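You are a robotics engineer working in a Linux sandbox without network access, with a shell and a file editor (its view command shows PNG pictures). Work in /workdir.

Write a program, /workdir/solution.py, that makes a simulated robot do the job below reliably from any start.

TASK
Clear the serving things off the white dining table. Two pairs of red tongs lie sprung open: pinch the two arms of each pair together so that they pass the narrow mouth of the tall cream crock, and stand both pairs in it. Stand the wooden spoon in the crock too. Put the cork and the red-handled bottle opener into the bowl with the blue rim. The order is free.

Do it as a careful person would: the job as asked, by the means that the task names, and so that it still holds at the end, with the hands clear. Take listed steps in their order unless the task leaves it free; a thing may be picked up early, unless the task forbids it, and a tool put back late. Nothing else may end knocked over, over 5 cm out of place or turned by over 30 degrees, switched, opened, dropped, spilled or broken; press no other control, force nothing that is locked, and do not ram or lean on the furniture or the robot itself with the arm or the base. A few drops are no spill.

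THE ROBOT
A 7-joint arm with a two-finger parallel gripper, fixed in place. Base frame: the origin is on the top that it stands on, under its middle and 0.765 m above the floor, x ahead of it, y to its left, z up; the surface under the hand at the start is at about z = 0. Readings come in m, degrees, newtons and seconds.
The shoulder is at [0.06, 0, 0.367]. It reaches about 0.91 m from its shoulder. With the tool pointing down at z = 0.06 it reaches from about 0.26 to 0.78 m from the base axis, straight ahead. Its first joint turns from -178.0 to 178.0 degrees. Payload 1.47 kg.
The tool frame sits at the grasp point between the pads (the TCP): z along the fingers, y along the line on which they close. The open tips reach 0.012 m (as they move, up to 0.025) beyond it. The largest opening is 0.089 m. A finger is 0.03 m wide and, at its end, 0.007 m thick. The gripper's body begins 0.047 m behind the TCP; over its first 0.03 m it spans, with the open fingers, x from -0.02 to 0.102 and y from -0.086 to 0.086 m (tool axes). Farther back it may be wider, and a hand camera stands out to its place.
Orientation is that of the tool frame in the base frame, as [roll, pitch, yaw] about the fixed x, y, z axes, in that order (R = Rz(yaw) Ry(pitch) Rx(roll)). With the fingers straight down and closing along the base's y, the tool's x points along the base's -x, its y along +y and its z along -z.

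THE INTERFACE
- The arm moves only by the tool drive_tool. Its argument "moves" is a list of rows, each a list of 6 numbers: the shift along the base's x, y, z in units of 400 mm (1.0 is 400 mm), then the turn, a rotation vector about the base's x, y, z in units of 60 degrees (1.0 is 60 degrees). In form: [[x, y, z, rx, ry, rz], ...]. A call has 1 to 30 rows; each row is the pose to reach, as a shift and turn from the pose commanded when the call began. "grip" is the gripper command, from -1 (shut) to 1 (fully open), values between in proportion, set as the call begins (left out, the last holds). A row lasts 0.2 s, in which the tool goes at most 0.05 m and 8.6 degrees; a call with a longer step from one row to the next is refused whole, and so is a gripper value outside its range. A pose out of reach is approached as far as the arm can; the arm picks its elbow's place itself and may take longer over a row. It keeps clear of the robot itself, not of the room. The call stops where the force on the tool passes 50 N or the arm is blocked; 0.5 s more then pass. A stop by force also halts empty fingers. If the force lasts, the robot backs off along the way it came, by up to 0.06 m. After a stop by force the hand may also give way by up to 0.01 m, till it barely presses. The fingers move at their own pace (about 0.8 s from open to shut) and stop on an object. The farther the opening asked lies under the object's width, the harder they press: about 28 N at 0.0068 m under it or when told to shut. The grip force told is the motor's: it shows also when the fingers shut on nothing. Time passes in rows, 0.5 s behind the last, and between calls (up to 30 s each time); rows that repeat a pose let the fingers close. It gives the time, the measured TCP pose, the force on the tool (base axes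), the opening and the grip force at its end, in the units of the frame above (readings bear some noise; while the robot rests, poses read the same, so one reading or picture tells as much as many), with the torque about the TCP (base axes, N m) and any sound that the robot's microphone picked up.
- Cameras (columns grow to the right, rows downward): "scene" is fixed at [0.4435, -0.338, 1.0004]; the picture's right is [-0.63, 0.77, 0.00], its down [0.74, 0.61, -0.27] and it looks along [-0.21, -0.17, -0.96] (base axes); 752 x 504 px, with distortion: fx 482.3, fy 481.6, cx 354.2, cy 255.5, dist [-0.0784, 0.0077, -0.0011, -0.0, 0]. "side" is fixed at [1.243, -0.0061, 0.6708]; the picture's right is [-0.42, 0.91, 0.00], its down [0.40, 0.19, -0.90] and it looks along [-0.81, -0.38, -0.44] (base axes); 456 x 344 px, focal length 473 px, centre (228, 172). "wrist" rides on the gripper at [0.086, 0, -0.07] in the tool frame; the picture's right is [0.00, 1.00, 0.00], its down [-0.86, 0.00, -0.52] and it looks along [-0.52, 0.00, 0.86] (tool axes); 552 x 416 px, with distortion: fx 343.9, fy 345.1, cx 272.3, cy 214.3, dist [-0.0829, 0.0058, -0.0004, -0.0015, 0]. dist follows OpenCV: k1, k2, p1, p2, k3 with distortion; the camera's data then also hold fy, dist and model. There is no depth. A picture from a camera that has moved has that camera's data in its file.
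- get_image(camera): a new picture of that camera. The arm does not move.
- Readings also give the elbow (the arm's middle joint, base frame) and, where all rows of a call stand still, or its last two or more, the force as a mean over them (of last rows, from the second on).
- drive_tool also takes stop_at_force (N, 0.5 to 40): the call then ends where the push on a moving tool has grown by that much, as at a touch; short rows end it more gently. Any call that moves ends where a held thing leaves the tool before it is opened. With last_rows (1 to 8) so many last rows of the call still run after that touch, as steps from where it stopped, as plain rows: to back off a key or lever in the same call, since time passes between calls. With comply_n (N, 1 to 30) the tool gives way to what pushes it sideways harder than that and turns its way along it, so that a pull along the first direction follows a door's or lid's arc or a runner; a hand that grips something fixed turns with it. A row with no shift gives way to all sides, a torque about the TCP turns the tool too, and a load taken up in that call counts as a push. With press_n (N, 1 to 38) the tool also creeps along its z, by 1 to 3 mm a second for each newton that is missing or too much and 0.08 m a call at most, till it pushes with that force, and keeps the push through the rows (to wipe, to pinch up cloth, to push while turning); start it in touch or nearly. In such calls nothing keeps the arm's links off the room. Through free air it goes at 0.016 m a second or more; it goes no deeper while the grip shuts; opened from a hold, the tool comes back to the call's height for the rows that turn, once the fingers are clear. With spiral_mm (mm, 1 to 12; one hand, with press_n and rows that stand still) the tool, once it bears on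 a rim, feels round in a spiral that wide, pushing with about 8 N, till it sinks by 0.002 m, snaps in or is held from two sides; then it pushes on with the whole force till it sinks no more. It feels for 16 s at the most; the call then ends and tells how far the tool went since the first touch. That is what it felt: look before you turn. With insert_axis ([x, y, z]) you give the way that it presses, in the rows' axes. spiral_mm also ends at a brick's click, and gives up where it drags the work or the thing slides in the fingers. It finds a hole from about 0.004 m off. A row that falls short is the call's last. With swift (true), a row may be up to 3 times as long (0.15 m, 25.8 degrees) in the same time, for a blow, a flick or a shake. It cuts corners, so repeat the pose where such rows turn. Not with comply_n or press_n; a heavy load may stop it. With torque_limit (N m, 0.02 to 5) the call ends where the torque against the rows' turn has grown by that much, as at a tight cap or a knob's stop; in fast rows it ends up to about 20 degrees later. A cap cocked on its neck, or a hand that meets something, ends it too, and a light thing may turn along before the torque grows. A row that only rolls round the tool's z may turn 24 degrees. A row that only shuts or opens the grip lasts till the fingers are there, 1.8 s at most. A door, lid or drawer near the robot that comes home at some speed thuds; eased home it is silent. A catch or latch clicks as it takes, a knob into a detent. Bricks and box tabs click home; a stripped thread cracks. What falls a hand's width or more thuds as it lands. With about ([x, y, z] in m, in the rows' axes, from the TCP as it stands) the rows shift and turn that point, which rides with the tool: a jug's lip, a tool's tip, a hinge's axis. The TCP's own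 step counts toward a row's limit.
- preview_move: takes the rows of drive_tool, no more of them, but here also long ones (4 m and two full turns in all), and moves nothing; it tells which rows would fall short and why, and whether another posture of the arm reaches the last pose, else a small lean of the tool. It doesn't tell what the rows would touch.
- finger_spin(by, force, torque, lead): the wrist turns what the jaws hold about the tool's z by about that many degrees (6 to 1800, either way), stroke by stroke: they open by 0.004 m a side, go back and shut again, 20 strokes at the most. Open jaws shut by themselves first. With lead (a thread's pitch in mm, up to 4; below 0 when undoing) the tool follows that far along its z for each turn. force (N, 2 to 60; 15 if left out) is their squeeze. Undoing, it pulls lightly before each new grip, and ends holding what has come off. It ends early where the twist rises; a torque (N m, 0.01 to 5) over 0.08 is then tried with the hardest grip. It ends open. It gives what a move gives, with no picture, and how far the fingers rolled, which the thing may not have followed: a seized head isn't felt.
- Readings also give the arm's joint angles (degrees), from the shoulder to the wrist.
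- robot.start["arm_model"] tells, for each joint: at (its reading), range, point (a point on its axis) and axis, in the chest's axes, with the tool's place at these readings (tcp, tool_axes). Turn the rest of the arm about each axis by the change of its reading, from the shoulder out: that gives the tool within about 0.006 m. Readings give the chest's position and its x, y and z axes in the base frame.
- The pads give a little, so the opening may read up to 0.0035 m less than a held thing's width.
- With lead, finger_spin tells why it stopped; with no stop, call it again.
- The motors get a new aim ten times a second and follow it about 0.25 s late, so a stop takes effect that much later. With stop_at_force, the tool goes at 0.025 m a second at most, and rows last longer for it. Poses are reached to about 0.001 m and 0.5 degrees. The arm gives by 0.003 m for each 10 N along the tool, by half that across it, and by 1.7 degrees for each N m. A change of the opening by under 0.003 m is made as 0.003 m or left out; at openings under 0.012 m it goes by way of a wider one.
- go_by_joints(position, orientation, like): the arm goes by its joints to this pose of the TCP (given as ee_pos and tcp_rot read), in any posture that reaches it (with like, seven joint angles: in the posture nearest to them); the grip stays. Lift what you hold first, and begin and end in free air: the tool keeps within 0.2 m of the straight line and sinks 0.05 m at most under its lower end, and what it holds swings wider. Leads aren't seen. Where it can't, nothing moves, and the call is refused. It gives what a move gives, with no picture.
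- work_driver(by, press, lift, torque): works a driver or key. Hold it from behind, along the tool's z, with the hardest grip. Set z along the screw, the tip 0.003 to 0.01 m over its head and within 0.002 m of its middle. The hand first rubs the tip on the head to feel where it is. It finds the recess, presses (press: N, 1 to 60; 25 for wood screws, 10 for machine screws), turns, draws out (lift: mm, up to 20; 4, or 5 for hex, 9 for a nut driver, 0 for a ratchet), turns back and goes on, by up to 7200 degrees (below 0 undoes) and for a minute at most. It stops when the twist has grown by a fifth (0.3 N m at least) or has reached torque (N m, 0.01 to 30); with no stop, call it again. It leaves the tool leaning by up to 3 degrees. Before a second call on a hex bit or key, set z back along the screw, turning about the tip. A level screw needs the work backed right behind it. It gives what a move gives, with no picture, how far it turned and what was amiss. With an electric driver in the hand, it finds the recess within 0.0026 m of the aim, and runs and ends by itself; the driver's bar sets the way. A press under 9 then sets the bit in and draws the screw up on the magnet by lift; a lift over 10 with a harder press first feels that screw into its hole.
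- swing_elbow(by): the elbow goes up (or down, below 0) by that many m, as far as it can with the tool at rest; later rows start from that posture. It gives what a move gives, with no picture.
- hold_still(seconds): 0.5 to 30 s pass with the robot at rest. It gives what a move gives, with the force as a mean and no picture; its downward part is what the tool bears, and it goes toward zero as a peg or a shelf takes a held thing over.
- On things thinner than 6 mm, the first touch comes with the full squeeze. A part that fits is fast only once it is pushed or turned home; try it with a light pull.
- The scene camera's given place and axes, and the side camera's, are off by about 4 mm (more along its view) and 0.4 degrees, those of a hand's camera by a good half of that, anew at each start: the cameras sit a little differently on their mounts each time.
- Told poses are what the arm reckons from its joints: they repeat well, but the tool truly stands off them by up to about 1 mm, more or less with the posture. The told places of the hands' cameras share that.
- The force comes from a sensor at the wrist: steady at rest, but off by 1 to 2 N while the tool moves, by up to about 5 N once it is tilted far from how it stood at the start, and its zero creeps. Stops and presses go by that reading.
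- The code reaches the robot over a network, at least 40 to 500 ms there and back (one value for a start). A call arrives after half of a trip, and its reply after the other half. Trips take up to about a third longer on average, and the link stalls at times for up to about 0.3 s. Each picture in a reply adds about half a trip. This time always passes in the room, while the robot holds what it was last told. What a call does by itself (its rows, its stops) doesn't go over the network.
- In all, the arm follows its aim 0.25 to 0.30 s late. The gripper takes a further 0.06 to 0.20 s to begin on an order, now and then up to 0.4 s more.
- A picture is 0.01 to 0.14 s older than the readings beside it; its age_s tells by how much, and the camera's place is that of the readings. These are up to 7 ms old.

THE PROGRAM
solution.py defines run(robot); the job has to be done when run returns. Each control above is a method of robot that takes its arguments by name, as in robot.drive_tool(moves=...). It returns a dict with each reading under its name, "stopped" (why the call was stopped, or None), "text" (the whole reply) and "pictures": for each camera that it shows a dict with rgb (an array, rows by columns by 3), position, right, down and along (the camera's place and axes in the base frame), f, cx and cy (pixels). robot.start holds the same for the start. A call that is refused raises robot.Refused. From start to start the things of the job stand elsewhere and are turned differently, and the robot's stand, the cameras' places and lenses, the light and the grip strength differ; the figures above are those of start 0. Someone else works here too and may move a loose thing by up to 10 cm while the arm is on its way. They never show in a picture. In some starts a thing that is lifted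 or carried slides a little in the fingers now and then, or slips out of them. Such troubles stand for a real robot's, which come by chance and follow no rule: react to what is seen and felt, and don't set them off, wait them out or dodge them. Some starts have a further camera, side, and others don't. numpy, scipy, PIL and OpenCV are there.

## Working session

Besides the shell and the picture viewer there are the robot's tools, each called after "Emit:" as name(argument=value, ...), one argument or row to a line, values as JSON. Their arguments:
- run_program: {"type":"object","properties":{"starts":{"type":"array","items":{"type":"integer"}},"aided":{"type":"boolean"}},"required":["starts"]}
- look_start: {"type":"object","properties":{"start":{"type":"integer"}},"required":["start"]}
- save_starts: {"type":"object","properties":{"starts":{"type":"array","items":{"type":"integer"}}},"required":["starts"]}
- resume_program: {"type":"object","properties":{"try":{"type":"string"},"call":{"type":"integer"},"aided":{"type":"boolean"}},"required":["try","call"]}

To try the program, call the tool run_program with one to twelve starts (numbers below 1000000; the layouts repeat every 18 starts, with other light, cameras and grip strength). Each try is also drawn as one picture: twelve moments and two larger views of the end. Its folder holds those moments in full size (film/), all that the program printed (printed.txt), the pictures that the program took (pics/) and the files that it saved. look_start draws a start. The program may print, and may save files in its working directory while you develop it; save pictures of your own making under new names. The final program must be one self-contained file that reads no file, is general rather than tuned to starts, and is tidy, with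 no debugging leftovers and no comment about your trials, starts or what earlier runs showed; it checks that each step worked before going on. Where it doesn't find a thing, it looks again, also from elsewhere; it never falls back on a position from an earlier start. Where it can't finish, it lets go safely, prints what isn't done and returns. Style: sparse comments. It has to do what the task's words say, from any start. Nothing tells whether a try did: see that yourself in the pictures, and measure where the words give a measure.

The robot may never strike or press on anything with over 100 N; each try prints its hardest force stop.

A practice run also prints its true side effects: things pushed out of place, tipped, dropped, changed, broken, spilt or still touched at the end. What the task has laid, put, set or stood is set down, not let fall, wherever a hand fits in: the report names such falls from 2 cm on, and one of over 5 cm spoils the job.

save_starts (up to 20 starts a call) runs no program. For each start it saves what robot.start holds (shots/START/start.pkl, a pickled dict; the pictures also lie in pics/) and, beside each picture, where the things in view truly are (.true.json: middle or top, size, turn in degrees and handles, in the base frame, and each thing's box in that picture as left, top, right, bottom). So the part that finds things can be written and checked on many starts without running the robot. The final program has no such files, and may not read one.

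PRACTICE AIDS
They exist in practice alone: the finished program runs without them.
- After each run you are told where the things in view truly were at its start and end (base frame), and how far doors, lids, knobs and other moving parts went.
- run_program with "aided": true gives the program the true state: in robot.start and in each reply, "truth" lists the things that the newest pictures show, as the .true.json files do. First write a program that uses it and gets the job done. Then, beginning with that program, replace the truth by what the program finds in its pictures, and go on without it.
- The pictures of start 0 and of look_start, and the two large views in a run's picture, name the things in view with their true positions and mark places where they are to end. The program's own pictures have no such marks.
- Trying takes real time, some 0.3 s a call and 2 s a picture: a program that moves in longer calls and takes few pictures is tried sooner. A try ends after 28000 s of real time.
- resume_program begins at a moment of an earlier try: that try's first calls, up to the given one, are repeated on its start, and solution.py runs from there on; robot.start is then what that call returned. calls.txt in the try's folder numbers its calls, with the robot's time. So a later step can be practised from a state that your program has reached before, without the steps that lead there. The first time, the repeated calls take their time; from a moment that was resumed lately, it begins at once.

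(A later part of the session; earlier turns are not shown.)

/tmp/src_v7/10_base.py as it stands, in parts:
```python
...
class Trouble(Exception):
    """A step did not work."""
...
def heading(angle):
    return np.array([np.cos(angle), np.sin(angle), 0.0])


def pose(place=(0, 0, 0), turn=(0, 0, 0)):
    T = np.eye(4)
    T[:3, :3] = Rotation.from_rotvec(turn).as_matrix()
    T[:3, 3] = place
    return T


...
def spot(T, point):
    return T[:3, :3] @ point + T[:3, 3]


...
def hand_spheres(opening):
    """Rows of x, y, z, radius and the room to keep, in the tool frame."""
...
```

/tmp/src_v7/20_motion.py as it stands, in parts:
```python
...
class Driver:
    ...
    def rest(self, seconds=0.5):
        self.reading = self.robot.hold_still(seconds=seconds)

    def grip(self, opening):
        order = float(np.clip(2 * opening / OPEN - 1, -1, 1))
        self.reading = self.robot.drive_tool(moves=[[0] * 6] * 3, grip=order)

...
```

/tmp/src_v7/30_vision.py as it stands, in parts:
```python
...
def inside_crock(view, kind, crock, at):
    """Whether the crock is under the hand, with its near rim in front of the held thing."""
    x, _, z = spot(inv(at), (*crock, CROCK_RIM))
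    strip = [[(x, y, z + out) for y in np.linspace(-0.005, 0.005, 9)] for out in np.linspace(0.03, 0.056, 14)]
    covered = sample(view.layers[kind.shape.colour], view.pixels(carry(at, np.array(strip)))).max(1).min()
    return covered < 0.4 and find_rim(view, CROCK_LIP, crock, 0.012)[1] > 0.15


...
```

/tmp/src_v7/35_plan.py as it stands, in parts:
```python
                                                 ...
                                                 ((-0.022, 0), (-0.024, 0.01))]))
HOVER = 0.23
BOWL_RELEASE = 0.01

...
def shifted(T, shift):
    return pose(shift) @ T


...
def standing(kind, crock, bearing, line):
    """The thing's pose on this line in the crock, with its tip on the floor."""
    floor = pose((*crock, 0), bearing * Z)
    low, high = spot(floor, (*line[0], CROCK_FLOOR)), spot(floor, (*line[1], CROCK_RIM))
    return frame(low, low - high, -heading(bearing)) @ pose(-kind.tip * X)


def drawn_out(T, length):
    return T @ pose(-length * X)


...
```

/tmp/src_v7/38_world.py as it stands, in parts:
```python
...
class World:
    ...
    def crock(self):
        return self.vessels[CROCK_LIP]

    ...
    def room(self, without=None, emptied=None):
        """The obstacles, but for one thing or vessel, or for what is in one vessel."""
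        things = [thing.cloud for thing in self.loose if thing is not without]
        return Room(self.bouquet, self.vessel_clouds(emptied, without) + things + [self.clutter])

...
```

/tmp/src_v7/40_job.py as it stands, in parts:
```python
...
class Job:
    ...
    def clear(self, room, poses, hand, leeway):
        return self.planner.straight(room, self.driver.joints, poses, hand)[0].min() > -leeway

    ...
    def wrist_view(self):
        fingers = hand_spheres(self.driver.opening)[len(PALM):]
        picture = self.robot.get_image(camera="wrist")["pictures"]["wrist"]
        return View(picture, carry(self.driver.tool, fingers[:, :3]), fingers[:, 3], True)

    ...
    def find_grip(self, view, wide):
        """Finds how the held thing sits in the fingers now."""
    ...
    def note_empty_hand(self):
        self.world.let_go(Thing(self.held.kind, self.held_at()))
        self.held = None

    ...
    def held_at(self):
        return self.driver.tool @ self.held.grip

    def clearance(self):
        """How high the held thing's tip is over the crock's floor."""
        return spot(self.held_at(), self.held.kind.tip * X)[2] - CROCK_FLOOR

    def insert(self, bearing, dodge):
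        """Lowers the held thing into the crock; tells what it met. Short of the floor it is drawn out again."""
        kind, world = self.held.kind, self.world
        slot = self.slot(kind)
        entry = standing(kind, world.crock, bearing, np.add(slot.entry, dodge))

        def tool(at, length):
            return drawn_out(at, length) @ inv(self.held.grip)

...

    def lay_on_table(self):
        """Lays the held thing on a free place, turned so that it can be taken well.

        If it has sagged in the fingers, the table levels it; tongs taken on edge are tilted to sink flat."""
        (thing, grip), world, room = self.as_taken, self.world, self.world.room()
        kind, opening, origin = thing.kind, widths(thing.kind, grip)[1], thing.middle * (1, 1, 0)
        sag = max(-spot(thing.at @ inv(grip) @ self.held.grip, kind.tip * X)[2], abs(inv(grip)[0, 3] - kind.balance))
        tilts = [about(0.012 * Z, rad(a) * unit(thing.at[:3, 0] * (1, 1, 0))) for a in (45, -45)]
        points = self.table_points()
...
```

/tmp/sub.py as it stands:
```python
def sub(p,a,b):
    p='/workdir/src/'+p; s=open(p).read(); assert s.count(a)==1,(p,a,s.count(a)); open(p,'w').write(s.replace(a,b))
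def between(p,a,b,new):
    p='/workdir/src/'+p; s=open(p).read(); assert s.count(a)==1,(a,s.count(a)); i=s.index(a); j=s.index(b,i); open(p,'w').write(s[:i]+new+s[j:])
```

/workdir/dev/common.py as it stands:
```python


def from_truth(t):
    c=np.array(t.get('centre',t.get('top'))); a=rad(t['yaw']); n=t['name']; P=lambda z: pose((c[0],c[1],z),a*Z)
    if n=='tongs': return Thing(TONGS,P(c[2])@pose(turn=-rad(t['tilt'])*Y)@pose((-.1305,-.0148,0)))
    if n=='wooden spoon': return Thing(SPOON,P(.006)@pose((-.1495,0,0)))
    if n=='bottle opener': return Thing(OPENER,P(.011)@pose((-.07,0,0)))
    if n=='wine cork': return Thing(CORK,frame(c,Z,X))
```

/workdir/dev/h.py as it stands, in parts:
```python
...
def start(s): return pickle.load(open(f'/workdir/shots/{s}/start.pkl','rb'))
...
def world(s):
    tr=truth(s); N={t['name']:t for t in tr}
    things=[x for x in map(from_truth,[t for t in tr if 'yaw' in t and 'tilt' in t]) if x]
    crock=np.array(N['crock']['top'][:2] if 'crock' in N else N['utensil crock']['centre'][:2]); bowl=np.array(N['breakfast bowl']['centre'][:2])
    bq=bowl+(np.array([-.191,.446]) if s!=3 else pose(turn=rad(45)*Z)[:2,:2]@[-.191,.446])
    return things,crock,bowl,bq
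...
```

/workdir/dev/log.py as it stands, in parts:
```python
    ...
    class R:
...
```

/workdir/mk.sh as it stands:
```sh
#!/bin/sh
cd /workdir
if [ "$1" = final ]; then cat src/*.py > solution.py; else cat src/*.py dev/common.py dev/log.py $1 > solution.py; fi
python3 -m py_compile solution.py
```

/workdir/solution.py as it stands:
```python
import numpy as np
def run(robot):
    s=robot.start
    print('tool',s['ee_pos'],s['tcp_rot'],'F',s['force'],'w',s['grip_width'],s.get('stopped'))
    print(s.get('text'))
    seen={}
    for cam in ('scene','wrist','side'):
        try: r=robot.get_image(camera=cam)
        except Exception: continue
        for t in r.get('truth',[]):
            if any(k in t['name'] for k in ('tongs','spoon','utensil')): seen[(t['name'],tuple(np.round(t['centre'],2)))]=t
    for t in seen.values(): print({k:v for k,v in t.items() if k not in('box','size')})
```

```bash
cd /workdir && for d in runs/0{1[5-9],2[0-9],3[0-9],4[0-9],5[0-9]}_*; do [ -f $d/log.txt ] || continue; s=$(grep -oE -- '-> insert [a-z]+ clr [-0-9.]+' $d/log.txt | awk '{printf "%s:%d ",substr($3,1,1),$5*1000}'); case "$s" in *c:*|*r:*) echo "$(basename $d) $s slips $(grep -c 'slipped' $d/log.txt)";; esac; done; cat runs/0{2[0-9],3[0-9],5[0-9]}_*/log.txt | grep -oE -- '-> insert [a-z]+' | sort | uniq -c; cat dev/drop.py
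```

```text
     57 -> insert floor


def prepare():
    """Practice only: lets go in transit, once for each kind, to exercise the recovery."""
    import os
    rng=np.random.default_rng(int.from_bytes(os.urandom(4),'little')); D=dict(armed=False,done=set())
    go,through,swing=Job.go,Driver.through,Driver.swing
    def drop(d):
        D['armed']=False; print('DROP',D['kind'].name,d.tool[:3,3].round(2)); d.grip(0.07); d.rest(1); d.grip(0); return 'dropped'
    def ngo(j,q,*a):
        D['armed']=bool(j.held) and j.held.kind not in D['done']
        if D['armed']: D['kind']=j.held.kind; D['done'].add(j.held.kind)
        try: return go(j,q,*a)
        finally: D['armed']=False
    def nthrough(d,poses,speed=.12,guard=None):
        if not D['armed']: return through(d,poses,speed,guard)
        through(d,[blend(d.tool,poses[-1],rng.uniform(.02,.9))],speed,guard); return drop(d)
    def nswing(d,a,b,splits=2):
        if not D['armed'] or rng.random()<.45: return swing(d,a,b,splits)
        D['armed']=False; swing(d,a,a+rng.uniform(.1,.9)*(b-a),splits); return drop(d)
    Job.go,Driver.through,Driver.swing=ngo,nthrough,nswing
```

```bash
cd /workdir && ls runs/*/log.txt | cut -d/ -f2 | cut -c1-3 | uniq -c | tr '\n' ' '; echo; grep -a -h -E -- '-> insert' runs/*/log.txt | sed 's/  */ /g' | awk '{print $5}' | sort | uniq -c;  grep -a -E -- '-> insert' runs/031_start269/log.txt; grep -a -E -- '-> insert [^f]' runs/*/log.txt | sed 's/  */ /g' | cut -c6-100 | tail -40
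```

```text
      2 011       4 012       6 013       7 014       7 017       9 022       1 023      12 024       6 026      10 027       1 028      10 029       9 030       9 031       8 032       2 049       1 050       1 052 
     43 False
    236 True
     63 floor
 291.2 c117   -> insert floor clr -0.0043 
 362.1 c143   -> insert floor clr 0.0029 
 434.8 c170   -> insert floor clr 0.0065 
029_start140/log.txt: 703.2 c310 -> insert False clr 0.2284 
029_start140/log.txt: 722.8 c318 -> insert False clr 0.2288 
029_start140/log.txt: 802.9 c346 -> insert True clr 0.0202 
029_start140/log.txt: 925.1 c396 -> insert True clr 0.0109 
029_start143/log.txt: 657.6 c313 -> insert True clr 0.0049 
029_start143/log.txt: 760.3 c356 -> insert True clr 0.0042 
029_start143/log.txt: 833.6 c385 -> insert True clr 0.0002 
030_start236/log.txt: 337.4 c151 -> insert True clr -0.0069 
030_start236/log.txt: 401.6 c178 -> insert True clr 0.0004 
030_start236/log.txt: 472.2 c206 -> insert True clr -0.0003 
030_start240/log.txt: 257.2 c124 -> insert True clr -0.0001 
030_start240/log.txt: 321.4 c153 -> insert True clr 0.0073 
030_start240/log.txt: 422.1 c199 -> insert True clr 0.0070 
030_start241/log.txt: 217.3 c93 -> insert True clr -0.0040 
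030_start241/log.txt: 286.8 c119 -> insert True clr 0.0059 
030_start241/log.txt: 366.7 c150 -> insert True clr 0.0031 
030_start242/log.txt: 259.5 c124 -> insert True clr -0.0061 
030_start242/log.txt: 320.1 c152 -> insert True clr 0.0058 
030_start242/log.txt: 378.2 c177 -> insert True clr 0.0059 
030_start243/log.txt: 198.8 c93 -> insert True clr 0.0040 
030_start243/log.txt: 261.5 c119 -> insert True clr 0.0170 
030_start243/log.txt: 323.3 c146 -> insert False clr 0.2300 
030_start243/log.txt: 348.8 c155 -> insert False clr 0.2303 
030_start243/log.txt: 374.3 c164 -> insert False clr 0.2303 
030_start243/log.txt: 402.4 c174 -> insert False clr 0.2299 
030_start243/log.txt: 483.4 c206 -> insert False clr 0.2303 
030_start243/log.txt: 510.4 c215 -> insert False clr 0.2299 
030_start243/log.txt: 537.7 c225 -> insert True clr 0.0082 
030_start244/log.txt: 191.3 c87 -> insert True clr 0.0004 
030_start244/log.txt: 254.2 c114 -> insert True clr 0.0182 
030_start244/log.txt: 318.0 c141 -> insert True clr 0.0060 
030_start245/log.txt: 233.3 c107 -> insert True clr -0.0035 
030_start245/log.txt: 294.4 c134 -> insert True clr 0.0051 
030_start245/log.txt: 356.0 c159 -> insert True clr 0.0055 
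030_start246/log.txt: 277.7 c143 -> insert True clr 0.0009 
030_start246/log.txt: 337.6 c169 -> insert True clr 0.0076 
030_start246/log.txt: 397.7 c194 -> insert True clr 0.0086 
030_start247/log.txt: 211.0 c92 -> insert True clr -0.0021 
030_start247/log.txt: 281.9 c120 -> insert True clr 0.0077 
030_start247/log.txt: 349.1 c143 -> insert True clr 0.0047 
```

```bash
cd /workdir && cat > dev/watch.py <<'E'


def watch():
    """Practice only: prints the true state after each move at the crock."""
    f=open('watch.txt','w'); S=dict(on=False)
    def state(j,tag):
        seen={}
        for cam in ('scene','wrist'):
            for t in j.robot.get_image(camera=cam).get('truth',[]):
                if any(k in t['name'] for k in ('tongs','spoon','utensil','crock')): seen[(t['name'],tuple(t.get('centre',t.get('top'))))]=t
        c=j.world.crock; R=pose(turn=-(j.bearing or 0)*Z)[:2,:2]; o=[]
        for (n,p),t in sorted(seen.items()):
            d=(1000*R@(np.array(p[:2])-c)).round().astype(int)
            if norm(d)<150: o.append(f"{n[-5:]}({d[0]},{d[1]},{int(1000*p[2])})y{t.get('yaw',0)-np.degrees(j.bearing or 0):.0f}t{t.get('tilt')}")
        tip=''
        if j.held:
            p=spot(j.held_at(),j.held.kind.tip*X); tip=f"tip{(1000*np.r_[R@(p[:2]-c),p[2]]).round().astype(int)}"
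        print(f"{j.driver.reading['time']:.0f} {tag} {tip} F{j.driver.force} ",*o,file=f,flush=True)
    ins,move,feel=Job.insert,Job.move,Job.feel
    def nins(j,*a):
        S['on']=j.held.kind is TONGS; print('insert',a,j.world.crock,j.held.grip[:3,0].round(2),file=f)
        try:
            r=ins(j,*a); print('=',r,file=f,flush=True); return r
        finally: S['on']=False
    def nmove(j,*a):
        move(j,*a)
        if S['on']: state(j,'move')
    def nfeel(j,*a):
        r=feel(j,*a)
        if S['on']: state(j,f'feel {r}')
        return r
    Job.insert,Job.move,Job.feel=nins,nmove,nfeel
E
cat > dev/pre345.py <<'E'


def prepare():
    watch()
    wi,ji,nd=World.__init__,Job.__init__,Job.next_due
    def nwi(w,v): wi(w,v); w.stood=[SPOON,TONGS]
    def nji(j,r): ji(j,r); j.bearing=rad(-32.8)
    def nnd(j,s): return None if s[TONGS] else nd(j,s)
    World.__init__,Job.__init__,Job.next_due=nwi,nji,nnd
E
./mk.sh "dev/watch.py dev/pre345.py"
```

```text
(no output)
```

Emit:
resume_program(
  try="051_start345",
  call=133,
  aided=true,
)

```text
start 345: the program crashed; ended at 309 s after 0 calls; force stops 0; side effects: none; picture: runs/057_start345/film.png
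truly, at the start (base frame, m): wine cork middle [0.64, 0.013, 0.022], turned -147.0 degrees; breakfast bowl middle [0.68, -0.42, 0.033], turned 180.0 degrees; bottle opener middle [0.42, -0.38, 0.012], turned 180.0 degrees; wooden spoon middle [0.54, -0.28, 0.008], turned -90.0 degrees; crock top [0.706, -0.103, 0.005], turned -95.0 degrees; tongs middle [0.535, 0.045, 0.013], turned -90.0 degrees; tongs middle [0.415, -0.015, 0.015], turned -90.0 degrees; tied bouquet middle [0.23, -0.24, 0.214], turned 180.0 degrees; glass vase middle [0.23, -0.24, 0.118], turned 180.0 degrees; utensil crock middle [0.706, -0.103, 0.101], turned -95.0 degrees
truly, at the end (base frame, m): wine cork middle [0.653, -0.428, 0.029], turned 150.0 degrees; breakfast bowl middle [0.675, -0.421, 0.033], turned 180.0 degrees; bottle opener middle [0.686, -0.442, 0.05], turned -62.0 degrees; wooden spoon middle [0.726, -0.107, 0.149], turned 122.0 degrees; crock top [0.706, -0.103, 0.005], turned -95.0 degrees; tongs middle [0.535, 0.045, 0.013], turned -90.0 degrees; tongs middle [0.711, -0.119, 0.141], turned 158.0 degrees; tied bouquet middle [0.23, -0.24, 0.214], turned 180.0 degrees
Traceback (most recent call last):
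  File "solution.py", line 2071, in run
    try: _run(R())
         ~~~~^^^^^
  File "solution.py", line 1959, in run
    job = Job(robot)
  File "solution.py", line 2112, in nji
    def nji(j,r): ji(j,r); j.bearing=rad(-32.8)
                  ~~^^^^^
  File "solution.py", line 2068, in init
    def init(j,r): oi(j,r); S['job']=j
                   ~~^^^^^
  File "solution.py", line 1319, in __init__
    eye = robot.start["pictures"]["wrist"]
          ~~~~~~~~~~~~~~~~~~~~~~~^^^^^^^^^
KeyError: 'wrist'
```

```bash
cd /workdir && cat $(ls -d runs/* | tail -1)/watch.txt | sed 's/  */ /g'
```

```text
(no output)
```

```bash
cd /workdir && python3 - <<'E'
s=open('dev/pre345.py').read()
s=s.replace("def nji(j,r): ji(j,r); j.bearing=rad(-32.8)","""def nji(j,r):
        r.start['pictures'].update(r.get_image(camera='wrist')['pictures']); ji(j,r); j.bearing=rad(-32.8)""")
open('dev/pre345.py','w').write(s)
E
./mk.sh "dev/watch.py dev/pre345.py"
```

```text
(no output)
```

Emit:
resume_program(
  try="051_start345",
  call=133,
  aided=true,
)

```text
start 345: the program ran to its end; ended at 427 s after 66 calls; force stops 0; side effects: none; picture: runs/058_start345/film.png
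truly, at the start (base frame, m): wine cork middle [0.64, 0.013, 0.022], turned -147.0 degrees; breakfast bowl middle [0.68, -0.42, 0.033], turned 180.0 degrees; bottle opener middle [0.42, -0.38, 0.012], turned 180.0 degrees; wooden spoon middle [0.54, -0.28, 0.008], turned -90.0 degrees; crock top [0.706, -0.103, 0.005], turned -95.0 degrees; tongs middle [0.535, 0.045, 0.013], turned -90.0 degrees; tongs middle [0.415, -0.015, 0.015], turned -90.0 degrees; tied bouquet middle [0.23, -0.24, 0.214], turned 180.0 degrees; glass vase middle [0.23, -0.24, 0.118], turned 180.0 degrees; utensil crock middle [0.706, -0.103, 0.101], turned -95.0 degrees
truly, at the end (base frame, m): wine cork middle [0.653, -0.428, 0.029], turned 150.0 degrees; breakfast bowl middle [0.675, -0.421, 0.033], turned 180.0 degrees; bottle opener middle [0.686, -0.442, 0.05], turned -62.0 degrees; wooden spoon middle [0.732, -0.103, 0.152], turned 127.0 degrees; tongs middle [0.689, -0.101, 0.143], turned -96.0 degrees; tongs middle [0.7, -0.119, 0.14], turned 153.0 degrees; tied bouquet middle [0.23, -0.24, 0.214], turned 180.0 degrees
truly, parts that move: remote channel button slides from 0 (shut) to 2 (open) mm: -0 at the start, -0 to -0 on the way, -0 at the end; remote power button slides from 0 (shut) to 2 (open) mm: -0 at the start, -0 to -0 on the way, -0 at the end
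All done.
```

```bash
cd /workdir && cat $(ls -d runs/* | tail -1)/watch.txt | sed 's/  */ /g'
```

```text
insert (np.float64(-0.5724679946541397), (0, 0)) [ 0.7089 -0.0991] [-0.91 -0.01 0.42]
364 move tip[-83 0 234] F[ 0.1 -0.1 -1.8] crock(0,-5,5)y-62tNone tongs(-77,-1,368)y120t86 tongs(13,-16,141)y192t83 crock(0,-5,101)y-62t0 spoon(19,3,149)y155t76
368 feel False tip[-13 0 235] F[-0.2 0. -1.8] crock(0,-5,5)y-62tNone tongs(-7,-1,368)y121t86 tongs(-7,0,368)y121t86 tongs(13,-16,141)y192t83 crock(0,-5,101)y-62t0 spoon(19,3,149)y155t76
377 feel True tip[-20 0 88] F[-0.6 -0.2 -1.5] crock(0,-5,5)y-62tNone tongs(-13,-1,219)y120t87 tongs(-13,-1,220)y120t87 tongs(9,-13,140)y202t84 crock(0,-5,101)y-62t0 spoon(19,0,148)y150t75
382 move tip[-13 1 235] F[ 0.1 -0.5 -3.2] crock(0,-5,5)y-62tNone tongs(-6,-1,365)y122t86 tongs(-7,-1,365)y122t86 tongs(10,-14,167)y207t84 tongs(11,-13,167)y206t84 crock(0,-5,101)y-62t0 spoon(18,-2,148)y148t75
384 move tip[-83 -1 235] F[ 0.1 0. -1.7] crock(0,-5,5)y-62tNone tongs(-76,-2,365)y123t86 tongs(0,-18,140)y151t89 tongs(-1,-17,140)y171t89 crock(0,-5,101)y-62t0 spoon(15,-12,148)y132t76
= contents
insert (np.float64(-0.5724679946541397), (-0.006, 0)) [ 0.7081 -0.0992] [-0.91 -0.01 0.42]
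394 move tip[-89 1 235] F[ 0.4 -0.1 -1.8] crock(0,-4,5)y-62tNone tongs(-83,-1,368)y122t86 tongs(-2,-16,140)y184t90 crock(0,-4,101)y-62t0 spoon(15,-11,148)y132t76
399 feel False tip[-18 0 235] F[-0.5 0. -1.8] crock(0,-4,5)y-62tNone tongs(-10,-1,364)y130t85 tongs(6,-16,140)y184t87 crock(0,-4,101)y-62t0 spoon(18,-7,148)y137t77
410 feel False tip[-30 -1 41] F[ 0. -0.2 -1.9] crock(0,-4,5)y-62tNone tongs(-23,-4,171)y135t85 tongs(4,-16,140)y183t87 crock(0,-4,101)y-62t0 spoon(18,-10,148)y128t74
413 feel False tip[-15 -1 40] F[ 0.3 -2.6 -0.7] crock(0,-4,5)y-62tNone tongs(-21,7,170)y41t91 tongs(-2,-15,140)y-82t90 crock(0,-4,101)y-62t0 spoon(22,0,150)y139t78
417 feel True tip[-12 -2 11] F[ 1. -1.4 0.7] crock(0,-4,5)y-62tNone tongs(-19,3,141)y40t91 tongs(-1,-16,140)y183t89 crock(0,-4,101)y-62t0 spoon(22,-2,149)y136t77
= floor
```

```bash
cd /workdir && python3 - <<'E'
exec(open('/tmp/sub.py').read())
sub('35_plan.py','''HOVER = 0.23
''','''# Shifts of a line's lower end that take the tip past what stands in the crock.
SIDESTEPS = ((0, 0), (-0.009, 0), (0, -0.022), (0, 0.022), (0.012, -0.034), (0.012, 0.034), (0.03, 0))
HOVER, JUST_OUT = 0.23, 0.205
''')
between('40_job.py','''    def insert(self, bearing, dodge):''','''    def lay_on_table(self):''','''    def on_line(self, bearing, line, length):
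        """The tool's pose with the held thing on this line in the crock, drawn out by this length."""
        return drawn_out(standing(self.held.kind, self.world.crock, bearing, line), length) @ inv(self.held.grip)

    def slid(self, length):
        return drawn_out(self.held_at(), length) @ inv(self.held.grip)

    def lower(self, bearing, entry, leans):
        """Feels the way down to the crock's floor and leans the held thing there; tells what it met."""
        for step in SIDESTEPS:
            aside = np.array([step, (0, 0)])
            height = min(self.clearance(), HOVER)
            self.feel([self.on_line(bearing, entry + aside, length) for length in (height, 0.035)], 0.025, 4.5)
            if not 0.05 < self.clearance() < 0.16:
                break
            self.move([self.slid(0.012)], 0.03)
        for line in leans if self.clearance() < 0.05 else ():
            self.feel([self.on_line(bearing, line + aside, 0.035)], 0.02, 5)
            self.feel([self.slid(-0.018 - self.clearance())], 0.012, 3)
            if self.clearance() < 0.011:
                break
        if self.clearance() >= 0.025:
            return "contents" if self.clearance() < 0.16 else "rim"
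        return "floor" if inside_crock(self.wrist_view(), self.held.kind, self.world.crock, self.held_at()) else "rim"

    def insert(self, bearing, dodge):
        """Lowers the held thing into the crock; tells what it met. Short of the floor it is drawn out again."""
        slot = self.slot(self.held.kind)
        met, entry, behind = "contents", np.add(slot.entry, dodge), -0.07 * heading(bearing)
        self.move([shifted(self.on_line(bearing, entry, HOVER), behind)], 0.1)
        if not self.feel([self.on_line(bearing, entry, HOVER)], 0.025, 4):
            self.find_grip(self.wrist_view(), False)
            self.bearing = self.bearing if self.world.stood else bearing
            met = self.lower(bearing, entry, slot.leans)
            if met == "floor":
                return met
            # Any higher, the broad tips would hook under the hinge of tongs that stand in the crock.
            self.move([self.on_line(bearing, entry, length) for length in (max(self.clearance(), 0.04), JUST_OUT)], 0.05)
        self.move([shifted(self.on_line(bearing, entry, HOVER), behind)], 0.06)
        return met

''')
E
cat > dev/adverse.py <<'E'


def prepare():
    """Practice only: the spoon, and sometimes the first tongs, end in the crock in an unplanned pose."""
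    import os
    rng=np.random.default_rng(int.from_bytes(os.urandom(4),'little')); done=set()
    lower=Job.lower; f=open('adverse.txt','w')
    def P(*a): print(*a,file=f,flush=True)
    def nlower(j,bearing,entry,leans):
        kind=j.held.kind
        if kind not in done:
            done.add(kind)
            if kind is SPOON or rng.random()<.4:
                r=lower(j,bearing,entry,[]) if kind is TONGS else j.feel([j.on_line(bearing,entry,.12)],.025,4.5)
                a=rng.uniform(0,6.3); d=heading(a)[:2]; twist=rad(rng.uniform(-50,50))
                line=(d*rng.uniform(.005,.022),-heading(a+rng.uniform(-.8,.8))[:2]*.012)
                if kind is SPOON:
                    for k in (1,.6,.3,0):
                        T=[j.on_line(bearing+k*twist,line,.1),j.on_line(bearing+k*twist,line,.03)]
                        if j.clear(j.world.room(emptied=CROCK_LIP),T,hand_spheres(.036),0): break
                    j.feel(T,.025,4.5); twist*=k
                P('DROP',kind.name,round(np.degrees(twist)),np.round(line,3).tolist(),round(j.clearance(),3))
                j.driver.grip(.035); j.driver.rest(1); j.note_empty_hand(); j.move([j.driver.tool@pose(-.1*Z)],.05)
                raise Trouble('dropped on purpose')
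        feel=j.feel; steps=[]
        def nfeel(*a):
            r=feel(*a); steps.append(f"{'T' if r else '-'}{1000*j.clearance():.0f}"); return r
        j.feel=nfeel
        try: r=lower(j,bearing,entry,leans)
        finally: del j.feel; P(kind.name,len(j.world.stood),j.world.crock.round(3),*steps)
        P('   =',r); return r
    Job.lower=nlower
E
./mk.sh dev/adverse.py; awk 'length>120' src/*.py
```

```text
            self.move([self.on_line(bearing, entry, length) for length in (max(self.clearance(), 0.04), JUST_OUT)], 0.05)
```

Emit:
run_program(
  starts=[345,343,346,347,349,350,351,352],
  aided=true,
)

```text
start 345: the program ran to its end; ended at 381 s after 161 calls; force stops 0; side effects: none; picture: runs/059_start345/film.png
truly, at the start (base frame, m): wine cork middle [0.64, 0.013, 0.022], turned -147.0 degrees; breakfast bowl middle [0.68, -0.42, 0.033], turned 180.0 degrees; bottle opener middle [0.42, -0.38, 0.012], turned 180.0 degrees; wooden spoon middle [0.54, -0.28, 0.008], turned -90.0 degrees; crock top [0.706, -0.103, 0.005], turned -95.0 degrees; tongs middle [0.535, 0.045, 0.013], turned -90.0 degrees; tongs middle [0.415, -0.015, 0.015], turned -90.0 degrees; tied bouquet middle [0.23, -0.24, 0.214], turned 180.0 degrees; glass vase middle [0.23, -0.24, 0.118], turned 180.0 degrees; utensil crock middle [0.706, -0.103, 0.101], turned -95.0 degrees
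truly, at the end (base frame, m): wine cork middle [0.691, -0.402, 0.029], turned 180.0 degrees; breakfast bowl middle [0.68, -0.42, 0.033], turned -180.0 degrees; bottle opener middle [0.689, -0.445, 0.051], turned -56.0 degrees; wooden spoon middle [0.724, -0.118, 0.153], turned 137.0 degrees; tongs middle [0.682, -0.112, 0.154], turned 27.0 degrees; tongs middle [0.7, -0.122, 0.14], turned -21.0 degrees; tied bouquet middle [0.23, -0.24, 0.214], turned 180.0 degrees; glass vase middle [0.23, -0.24, 0.118], turned 180.0 degrees
truly, parts that move: remote channel button slides from 0 (shut) to 2 (open) mm: -0 at the start, -0 to -0 on the way, -0 at the end; remote power button slides from 0 (shut) to 2 (open) mm: -0 at the start, -0 to -0 on the way, -0 at the end
wooden spoon: dropped on purpose
tongs: dropped on purpose
All done.

start 343: the program ran to its end; ended at 394 s after 155 calls; force stops 0; side effects: none; picture: runs/059_start343/film.png
truly, at the start (base frame, m): wine cork middle [0.394, -0.429, 0.022], turned 47.0 degrees; breakfast bowl middle [0.184, -0.778, 0.033], turned 135.0 degrees; bottle opener middle [0.028, -0.566, 0.012], turned 135.0 degrees; wooden spoon middle [0.184, -0.58, 0.008], turned -135.0 degrees; tongs middle [0.41, -0.346, 0.013], turned -135.0 degrees; tongs middle [0.283, -0.304, 0.015], turned -135.0 degrees; tied bouquet middle [-0.007, -0.332, 0.214], turned 135.0 degrees; glass vase middle [-0.007, -0.332, 0.118], turned 135.0 degrees
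truly, at the end (base frame, m): wine cork middle [0.159, -0.764, 0.029], turned -5.0 degrees; breakfast bowl middle [0.18, -0.774, 0.033], turned 137.0 degrees; bottle opener middle [0.17, -0.795, 0.05], turned -117.0 degrees; wooden spoon middle [0.478, -0.63, 0.153], turned -177.0 degrees; tongs middle [0.444, -0.627, 0.14], turned 122.0 degrees; tongs middle [0.434, -0.607, 0.141], turned -5.0 degrees
truly, parts that move: remote channel button slides from 0 (shut) to 2 (open) mm: -0 at the start, -0 to -0 on the way, -0 at the end; remote power button slides from 0 (shut) to 2 (open) mm: -0 at the start, -0 to -0 on the way, -0 at the end
wooden spoon: dropped on purpose
tongs: dropped on purpose
All done.

start 346: the program ran to its end; ended at 673 s after 295 calls; force stops 0; side effects: none; picture: runs/059_start346/film.png
truly, at the start (base frame, m): wine cork middle [0.424, -0.455, 0.022], turned -82.0 degrees; breakfast bowl middle [0.184, -0.778, 0.033], turned 135.0 degrees; bottle opener middle [0.028, -0.566, 0.012], turned 135.0 degrees; wooden spoon middle [0.184, -0.58, 0.008], turned -135.0 degrees; crock top [0.419, -0.61, 0.005], turned -6.0 degrees; tongs middle [0.41, -0.346, 0.013], turned -135.0 degrees; tongs middle [0.283, -0.304, 0.015], turned -135.0 degrees; utensil crock middle [0.419, -0.61, 0.101], turned -6.0 degrees; tied bouquet middle [-0.007, -0.332, 0.214], turned 135.0 degrees; glass vase middle [-0.007, -0.332, 0.118], turned 135.0 degrees; remote channel button middle [0.594, -0.507, 0.022], slid to -0.0 (shut 0.0, open 0.002); television remote middle [0.587, -0.488, 0.009], turned -160.0 degrees; remote power button middle [0.607, -0.544, 0.022], slid to -0.0 (shut 0.0, open 0.002)
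truly, at the end (base frame, m): wine cork middle [0.168, -0.778, 0.019], turned 167.0 degrees; breakfast bowl middle [0.184, -0.778, 0.033], turned 135.0 degrees; bottle opener middle [0.174, -0.8, 0.05], turned -120.0 degrees; wooden spoon middle [0.415, -0.634, 0.153], turned 32.0 degrees; tongs middle [0.412, -0.617, 0.142], turned 137.0 degrees; tongs middle [0.406, -0.593, 0.142], turned -137.0 degrees; tied bouquet middle [-0.007, -0.332, 0.214], turned 135.0 degrees; glass vase middle [-0.007, -0.332, 0.118], turned 135.0 degrees
truly, parts that move: remote channel button slides from 0 (shut) to 2 (open) mm: -0 at the start, -0 to -0 on the way, -0 at the end; remote power button slides from 0 (shut) to 2 (open) mm: -0 at the start, -0 to -0 on the way, -0 at the end
wooden spoon: it slipped out of the fingers
wooden spoon: dropped on purpose
tongs: it slipped out of the fingers
tongs: it slipped out of the fingers
tongs: it does not stay where it was seen
All done.

start 347: the program ran to its end; ended at 429 s after 167 calls; force stops 0; side effects: none; picture: runs/059_start347/film.png
truly, at the start (base frame, m): wine cork middle [0.32, -0.464, 0.022], turned -2.0 degrees; breakfast bowl middle [0.148, -0.742, 0.033], turned 135.0 degrees; bottle opener middle [-0.007, -0.53, 0.012], turned 135.0 degrees; wooden spoon middle [0.148, -0.544, 0.008], turned -135.0 degrees; tongs middle [0.375, -0.311, 0.013], turned -135.0 degrees; tongs middle [0.247, -0.268, 0.015], turned -135.0 degrees; tied bouquet middle [-0.042, -0.297, 0.214], turned 135.0 degrees; utensil crock middle [0.396, -0.537, 0.101], turned -139.0 degrees; glass vase middle [-0.042, -0.297, 0.118], turned 135.0 degrees
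truly, at the end (base frame, m): wine cork middle [0.149, -0.714, 0.037], turned 14.0 degrees; breakfast bowl middle [0.148, -0.742, 0.033], turned 136.0 degrees; bottle opener middle [0.13, -0.757, 0.05], turned -137.0 degrees; wooden spoon middle [0.416, -0.558, 0.153], turned 65.0 degrees; tongs middle [0.382, -0.551, 0.14], turned 124.0 degrees; tongs middle [0.384, -0.524, 0.143], turned -149.0 degrees; tied bouquet middle [-0.042, -0.297, 0.214], turned 135.0 degrees; glass vase middle [-0.042, -0.297, 0.118], turned 135.0 degrees
truly, parts that move: remote channel button slides from 0 (shut) to 2 (open) mm: -0 at the start, -0 to -0 on the way, -0 at the end; remote power button slides from 0 (shut) to 2 (open) mm: -0 at the start, -0 to -0 on the way, -0 at the end
wooden spoon: it slipped out of the fingers
wooden spoon: it slipped out of the fingers
wooden spoon: dropped on purpose
All done.

start 349: the program ran to its end; ended at 340 s after 150 calls; force stops 0; side effects: none; picture: runs/059_start349/film.png
truly, at the start (base frame, m): wine cork middle [0.434, -0.444, 0.022], turned 13.0 degrees; breakfast bowl middle [0.184, -0.778, 0.033], turned 135.0 degrees; bottle opener middle [0.028, -0.566, 0.012], turned 135.0 degrees; wooden spoon middle [0.184, -0.58, 0.008], turned -135.0 degrees; tongs middle [0.41, -0.346, 0.013], turned -135.0 degrees; tongs middle [0.283, -0.304, 0.015], turned -135.0 degrees; tied bouquet middle [-0.007, -0.332, 0.214], turned 135.0 degrees; glass vase middle [-0.007, -0.332, 0.118], turned 135.0 degrees; utensil crock middle [0.475, -0.574, 0.101], turned -59.0 degrees
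truly, at the end (base frame, m): wine cork middle [0.163, -0.765, 0.029], turned 34.0 degrees; breakfast bowl middle [0.182, -0.776, 0.033], turned 135.0 degrees; bottle opener middle [0.17, -0.798, 0.05], turned -121.0 degrees; wooden spoon middle [0.502, -0.584, 0.153], turned -113.0 degrees; tongs middle [0.471, -0.554, 0.148], turned -113.0 degrees; tongs middle [0.456, -0.561, 0.14], turned -95.0 degrees; tied bouquet middle [-0.007, -0.332, 0.214], turned 135.0 degrees
truly, parts that move: remote channel button slides from 0 (shut) to 2 (open) mm: -0 at the start, -0 to -0 on the way, -0 at the end; remote power button slides from 0 (shut) to 2 (open) mm: -0 at the start, -0 to -0 on the way, -0 at the end
wooden spoon: dropped on purpose
All done.

start 350: the program ran to its end; ended at 366 s after 166 calls; force stops 0; side effects: none; picture: runs/059_start350/film.png
truly, at the start (base frame, m): wine cork middle [0.494, -0.482, 0.022], turned 85.0 degrees; breakfast bowl middle [0.219, -0.813, 0.033], turned 135.0 degrees; bottle opener middle [0.064, -0.601, 0.012], turned 135.0 degrees; wooden spoon middle [0.219, -0.615, 0.008], turned -135.0 degrees; tongs middle [0.446, -0.381, 0.013], turned -135.0 degrees; tongs middle [0.285, -0.399, 0.015], turned -153.0 degrees; tied bouquet middle [0.028, -0.368, 0.214], turned 135.0 degrees; glass vase middle [0.028, -0.368, 0.118], turned 135.0 degrees
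truly, at the end (base frame, m): wine cork middle [0.222, -0.787, 0.029], turned 25.0 degrees; breakfast bowl middle [0.217, -0.81, 0.033], turned 128.0 degrees; bottle opener middle [0.239, -0.809, 0.053], turned -176.0 degrees; wooden spoon middle [0.411, -0.61, 0.149], turned 27.0 degrees; tongs middle [0.4, -0.574, 0.14], turned 12.0 degrees; tongs middle [0.401, -0.595, 0.141], turned 103.0 degrees; tied bouquet middle [0.028, -0.368, 0.214], turned 135.0 degrees; glass vase middle [0.028, -0.368, 0.118], turned 135.0 degrees
truly, parts that move: remote channel button slides from 0 (shut) to 2 (open) mm: -0 at the start, -0 to -0 on the way, -0 at the end; remote power button slides from 0 (shut) to 2 (open) mm: -0 at the start, -0 to -0 on the way, -0 at the end
wooden spoon: dropped on purpose
All done.

start 351: the program ran to its end; ended at 389 s after 157 calls; force stops 0; side effects: none; picture: runs/059_start351/film.png
truly, at the start (base frame, m): wine cork middle [0.404, -0.442, 0.022], turned 60.0 degrees; breakfast bowl middle [0.184, -0.778, 0.033], turned 135.0 degrees; bottle opener middle [0.028, -0.566, 0.012], turned 135.0 degrees; wooden spoon middle [0.184, -0.58, 0.008], turned -135.0 degrees; crock top [0.537, -0.638, 0.005], turned 25.0 degrees; tongs middle [0.41, -0.346, 0.013], turned -135.0 degrees; tongs middle [0.283, -0.304, 0.015], turned -135.0 degrees; tied bouquet middle [-0.007, -0.332, 0.214], turned 135.0 degrees; glass vase middle [-0.007, -0.332, 0.118], turned 135.0 degrees
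truly, at the end (base frame, m): wine cork middle [0.159, -0.768, 0.029], turned 24.0 degrees; breakfast bowl middle [0.181, -0.775, 0.033], turned 136.0 degrees; bottle opener middle [0.17, -0.795, 0.05], turned -120.0 degrees; wooden spoon middle [0.558, -0.651, 0.153], turned 171.0 degrees; crock top [0.537, -0.638, 0.005], turned 25.0 degrees; tongs middle [0.524, -0.627, 0.143], turned -134.0 degrees; tongs middle [0.531, -0.649, 0.143], turned 175.0 degrees
truly, parts that move: remote power button slides from 0 (shut) to 2 (open) mm: -0 at the start, -0 to -0 on the way, -0 at the end; remote channel button slides from 0 (shut) to 2 (open) mm: -0 at the start, -0 to -0 on the way, -0 at the end
wooden spoon: dropped on purpose
tongs: dropped on purpose
All done.

start 352: the program ran to its end; ended at 489 s after 190 calls; force stops 0; side effects: none; picture: runs/059_start352/film.png
truly, at the start (base frame, m): wine cork middle [0.421, -0.413, 0.022], turned -103.0 degrees; breakfast bowl middle [0.148, -0.742, 0.033], turned 135.0 degrees; bottle opener middle [-0.007, -0.53, 0.012], turned 135.0 degrees; wooden spoon middle [0.148, -0.544, 0.008], turned -135.0 degrees; tongs middle [0.375, -0.311, 0.013], turned -135.0 degrees; tongs middle [0.247, -0.268, 0.015], turned -135.0 degrees; tied bouquet middle [-0.042, -0.297, 0.214], turned 135.0 degrees; glass vase middle [-0.042, -0.297, 0.118], turned 135.0 degrees
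truly, at the end (base frame, m): wine cork middle [0.144, -0.719, 0.033], turned -133.0 degrees; breakfast bowl middle [0.149, -0.742, 0.033], turned 135.0 degrees; bottle opener middle [0.131, -0.76, 0.05], turned -137.0 degrees; wooden spoon middle [0.432, -0.585, 0.152], turned -103.0 degrees; crock top [0.403, -0.579, 0.005], turned -66.0 degrees; tongs middle [0.39, -0.577, 0.141], turned 33.0 degrees; tongs middle [0.377, -0.58, 0.141], turned 56.0 degrees; tied bouquet middle [-0.042, -0.297, 0.214], turned 135.0 degrees
truly, parts that move: remote power button slides from 0 (shut) to 2 (open) mm: -0 at the start, -0 to -0 on the way, -0 at the end; remote channel button slides from 0 (shut) to 2 (open) mm: -0 at the start, -0 to -0 on the way, -0 at the end
wooden spoon: dropped on purpose
All done.
```

```bash
cd /workdir && n=$(ls runs | tail -1 | cut -c1-3); for d in runs/${n}_*; do echo "## $d"; cat $d/adverse.txt; done
```

```text
## runs/059_start343
DROP wooden spoon -14 [[0.008, -0.017], [-0.004, 0.011]] 0.03
DROP tongs -20 [[-0.0, -0.01], [-0.002, 0.012]] 0.035
tongs 2 [ 0.458 -0.621] -33 -36 T34 -34 T8
   = floor
## runs/059_start345
DROP wooden spoon 0 [[-0.017, 0.002], [0.012, 0.001]] 0.03
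DROP tongs -13 [[-0.009, -0.004], [0.01, 0.006]] 0.034
tongs 2 [ 0.708 -0.098] -35 -35 T25 -36 T13 -35 T18
   = floor
## runs/059_start346
DROP wooden spoon -7 [[-0.007, 0.019], [0.01, -0.007]] 0.03
tongs 1 [ 0.423 -0.607] -34 -35 T7
   = floor
tongs 2 [ 0.422 -0.607] -35 -34 T4
   = floor
## runs/059_start347
DROP wooden spoon -6 [[0.012, -0.007], [-0.012, 0.001]] 0.03
tongs 1 [ 0.397 -0.537] -35 -35 T16
   = floor
tongs 2 [ 0.397 -0.537] -35 -35 T6
   = floor
## runs/059_start349
DROP wooden spoon -14 [[0.009, -0.01], [-0.004, 0.011]] 0.029
tongs 1 [ 0.479 -0.571] T84 T84 -35 -34 T2
   = floor
tongs 2 [ 0.479 -0.569] -35 -35 T8
   = floor
## runs/059_start350
DROP wooden spoon 0 [[-0.002, 0.015], [-0.005, -0.011]] 0.03
tongs 1 [ 0.416 -0.59 ] -35 -34 T7
   = floor
tongs 2 [ 0.414 -0.596] -35 -34 T7
   = floor
## runs/059_start351
DROP wooden spoon -29 [[-0.001, -0.01], [0.002, 0.012]] 0.031
DROP tongs -47 [[0.001, 0.007], [-0.001, -0.012]] 0.035
tongs 2 [ 0.539 -0.636] -35 -35 T8
   = floor
## runs/059_start352
DROP wooden spoon -14 [[0.013, 0.005], [-0.011, -0.004]] 0.03
tongs 1 [ 0.41  -0.596] T92 T91 -35 T35 T35
   = contents
tongs 1 [ 0.409 -0.597] T45 -35 T25
   = contents
tongs 1 [ 0.41  -0.596] T203
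   = rim
tongs 1 [ 0.41  -0.596] T45 -33 T24
   = floor
tongs 2 [ 0.412 -0.595] T66 -35 -35 T14 -35 T30 -35 T14
   = floor
```

```bash
cd /workdir && python3 - <<'E'
exec(open('/tmp/sub.py').read())
between('40_job.py','''    def lower(self, bearing, entry, leans):''','''    def lay_on_table(self):''','''    def lower(self, bearing, entry, leans):
        """Feels the way down to the crock's floor and leans the held thing there; tells what it met."""
        for step in SIDESTEPS:
            aside, height = np.array([step, (0, 0)]), min(self.clearance(), HOVER)
            self.feel([self.on_line(bearing, entry + aside, length) for length in (height, 0.035)], 0.025, 4.5)
            if self.clearance() > 0.16:
                return "rim"
            for line in leans if self.clearance() < 0.05 else ():
                self.feel([self.on_line(bearing, line + aside, 0.035)], 0.02, 5)
                self.feel([self.slid(-0.018 - self.clearance())], 0.012, 3)
                if self.clearance() < 0.011:
                    break
            if self.clearance() < 0.025:
                inside = inside_crock(self.wrist_view(), self.held.kind, self.world.crock, self.held_at())
                return "floor" if inside else "rim"
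            self.move([self.slid(0.012)], 0.03)
        return "contents"

    def insert(self, bearing, dodge):
        """Lowers the held thing into the crock; tells what it met. Short of the floor it is drawn out again."""
        slot = self.slot(self.held.kind)
        met, entry, behind = "contents", np.add(slot.entry, dodge), -0.07 * heading(bearing)
        self.move([shifted(self.on_line(bearing, entry, HOVER), behind)], 0.1)
        if not self.feel([self.on_line(bearing, entry, HOVER)], 0.025, 4):
            self.find_grip(self.wrist_view(), False)
            self.bearing = self.bearing if self.world.stood else bearing
            met = self.lower(bearing, entry, slot.leans)
            if met == "floor":
                return met
            # Any higher, the broad tips would hook under the hinge of tongs that stand in the crock.
            lengths = max(self.clearance(), 0.04), JUST_OUT
            self.move([self.on_line(bearing, entry, length) for length in lengths], 0.05)
        self.move([shifted(self.on_line(bearing, entry, HOVER), behind)], 0.06)
        return met

''')
s=open('dev/adverse.py').read()
s=s.replace("hand_spheres(.036),0)","hand_spheres(.036),.008)").replace("rad(rng.uniform(-50,50))","rad(rng.uniform(25,70)*rng.choice([-1,1]))").replace("for k in (1,.6,.3,0)","for k in (1,-1,.6,-.6,.3,0)").replace("rng.uniform(.005,.022)","rng.uniform(.012,.026)").replace("rng.random()<.4","rng.random()<.5")
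s=s.replace("r=lower(j,bearing,entry,[]) if kind is TONGS else j.feel([j.on_line(bearing,entry,.12)],.025,4.5)","j.feel([j.on_line(bearing,entry,.12)],.025,4.5)")
s=s.replace("if kind is SPOON:\n                    for k","if True:\n                    for k")
s=s.replace("j.feel(T,.025,4.5); twist*=k","j.feel(T,.025,4.5); twist*=k\n                if j.clearance()>.045: return nlower(j,bearing,entry,leans)")
open('dev/adverse.py','w').write(s)
E
sed -n 8,28p dev/adverse.py; ./mk.sh dev/adverse.py; awk 'length>120' src/*.py
```

```text
    def P(*a): print(*a,file=f,flush=True)
    def nlower(j,bearing,entry,leans):
        kind=j.held.kind
        if kind not in done:
            done.add(kind)
            if kind is SPOON or rng.random()<.5:
                j.feel([j.on_line(bearing,entry,.12)],.025,4.5)
                a=rng.uniform(0,6.3); d=heading(a)[:2]; twist=rad(rng.uniform(25,70)*rng.choice([-1,1]))
                line=(d*rng.uniform(.012,.026),-heading(a+rng.uniform(-.8,.8))[:2]*.012)
                if True:
                    for k in (1,-1,.6,-.6,.3,0):
                        T=[j.on_line(bearing+k*twist,line,.1),j.on_line(bearing+k*twist,line,.03)]
                        if j.clear(j.world.room(emptied=CROCK_LIP),T,hand_spheres(.036),.008): break
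                    j.feel(T,.025,4.5); twist*=k
                if j.clearance()>.045: return nlower(j,bearing,entry,leans)
                P('DROP',kind.name,round(np.degrees(twist)),np.round(line,3).tolist(),round(j.clearance(),3))
                j.driver.grip(.035); j.driver.rest(1); j.note_empty_hand(); j.move([j.driver.tool@pose(-.1*Z)],.05)
                raise Trouble('dropped on purpose')
        feel=j.feel; steps=[]
        def nfeel(*a):
            r=feel(*a); steps.append(f"{'T' if r else '-'}{1000*j.clearance():.0f}"); return r
```

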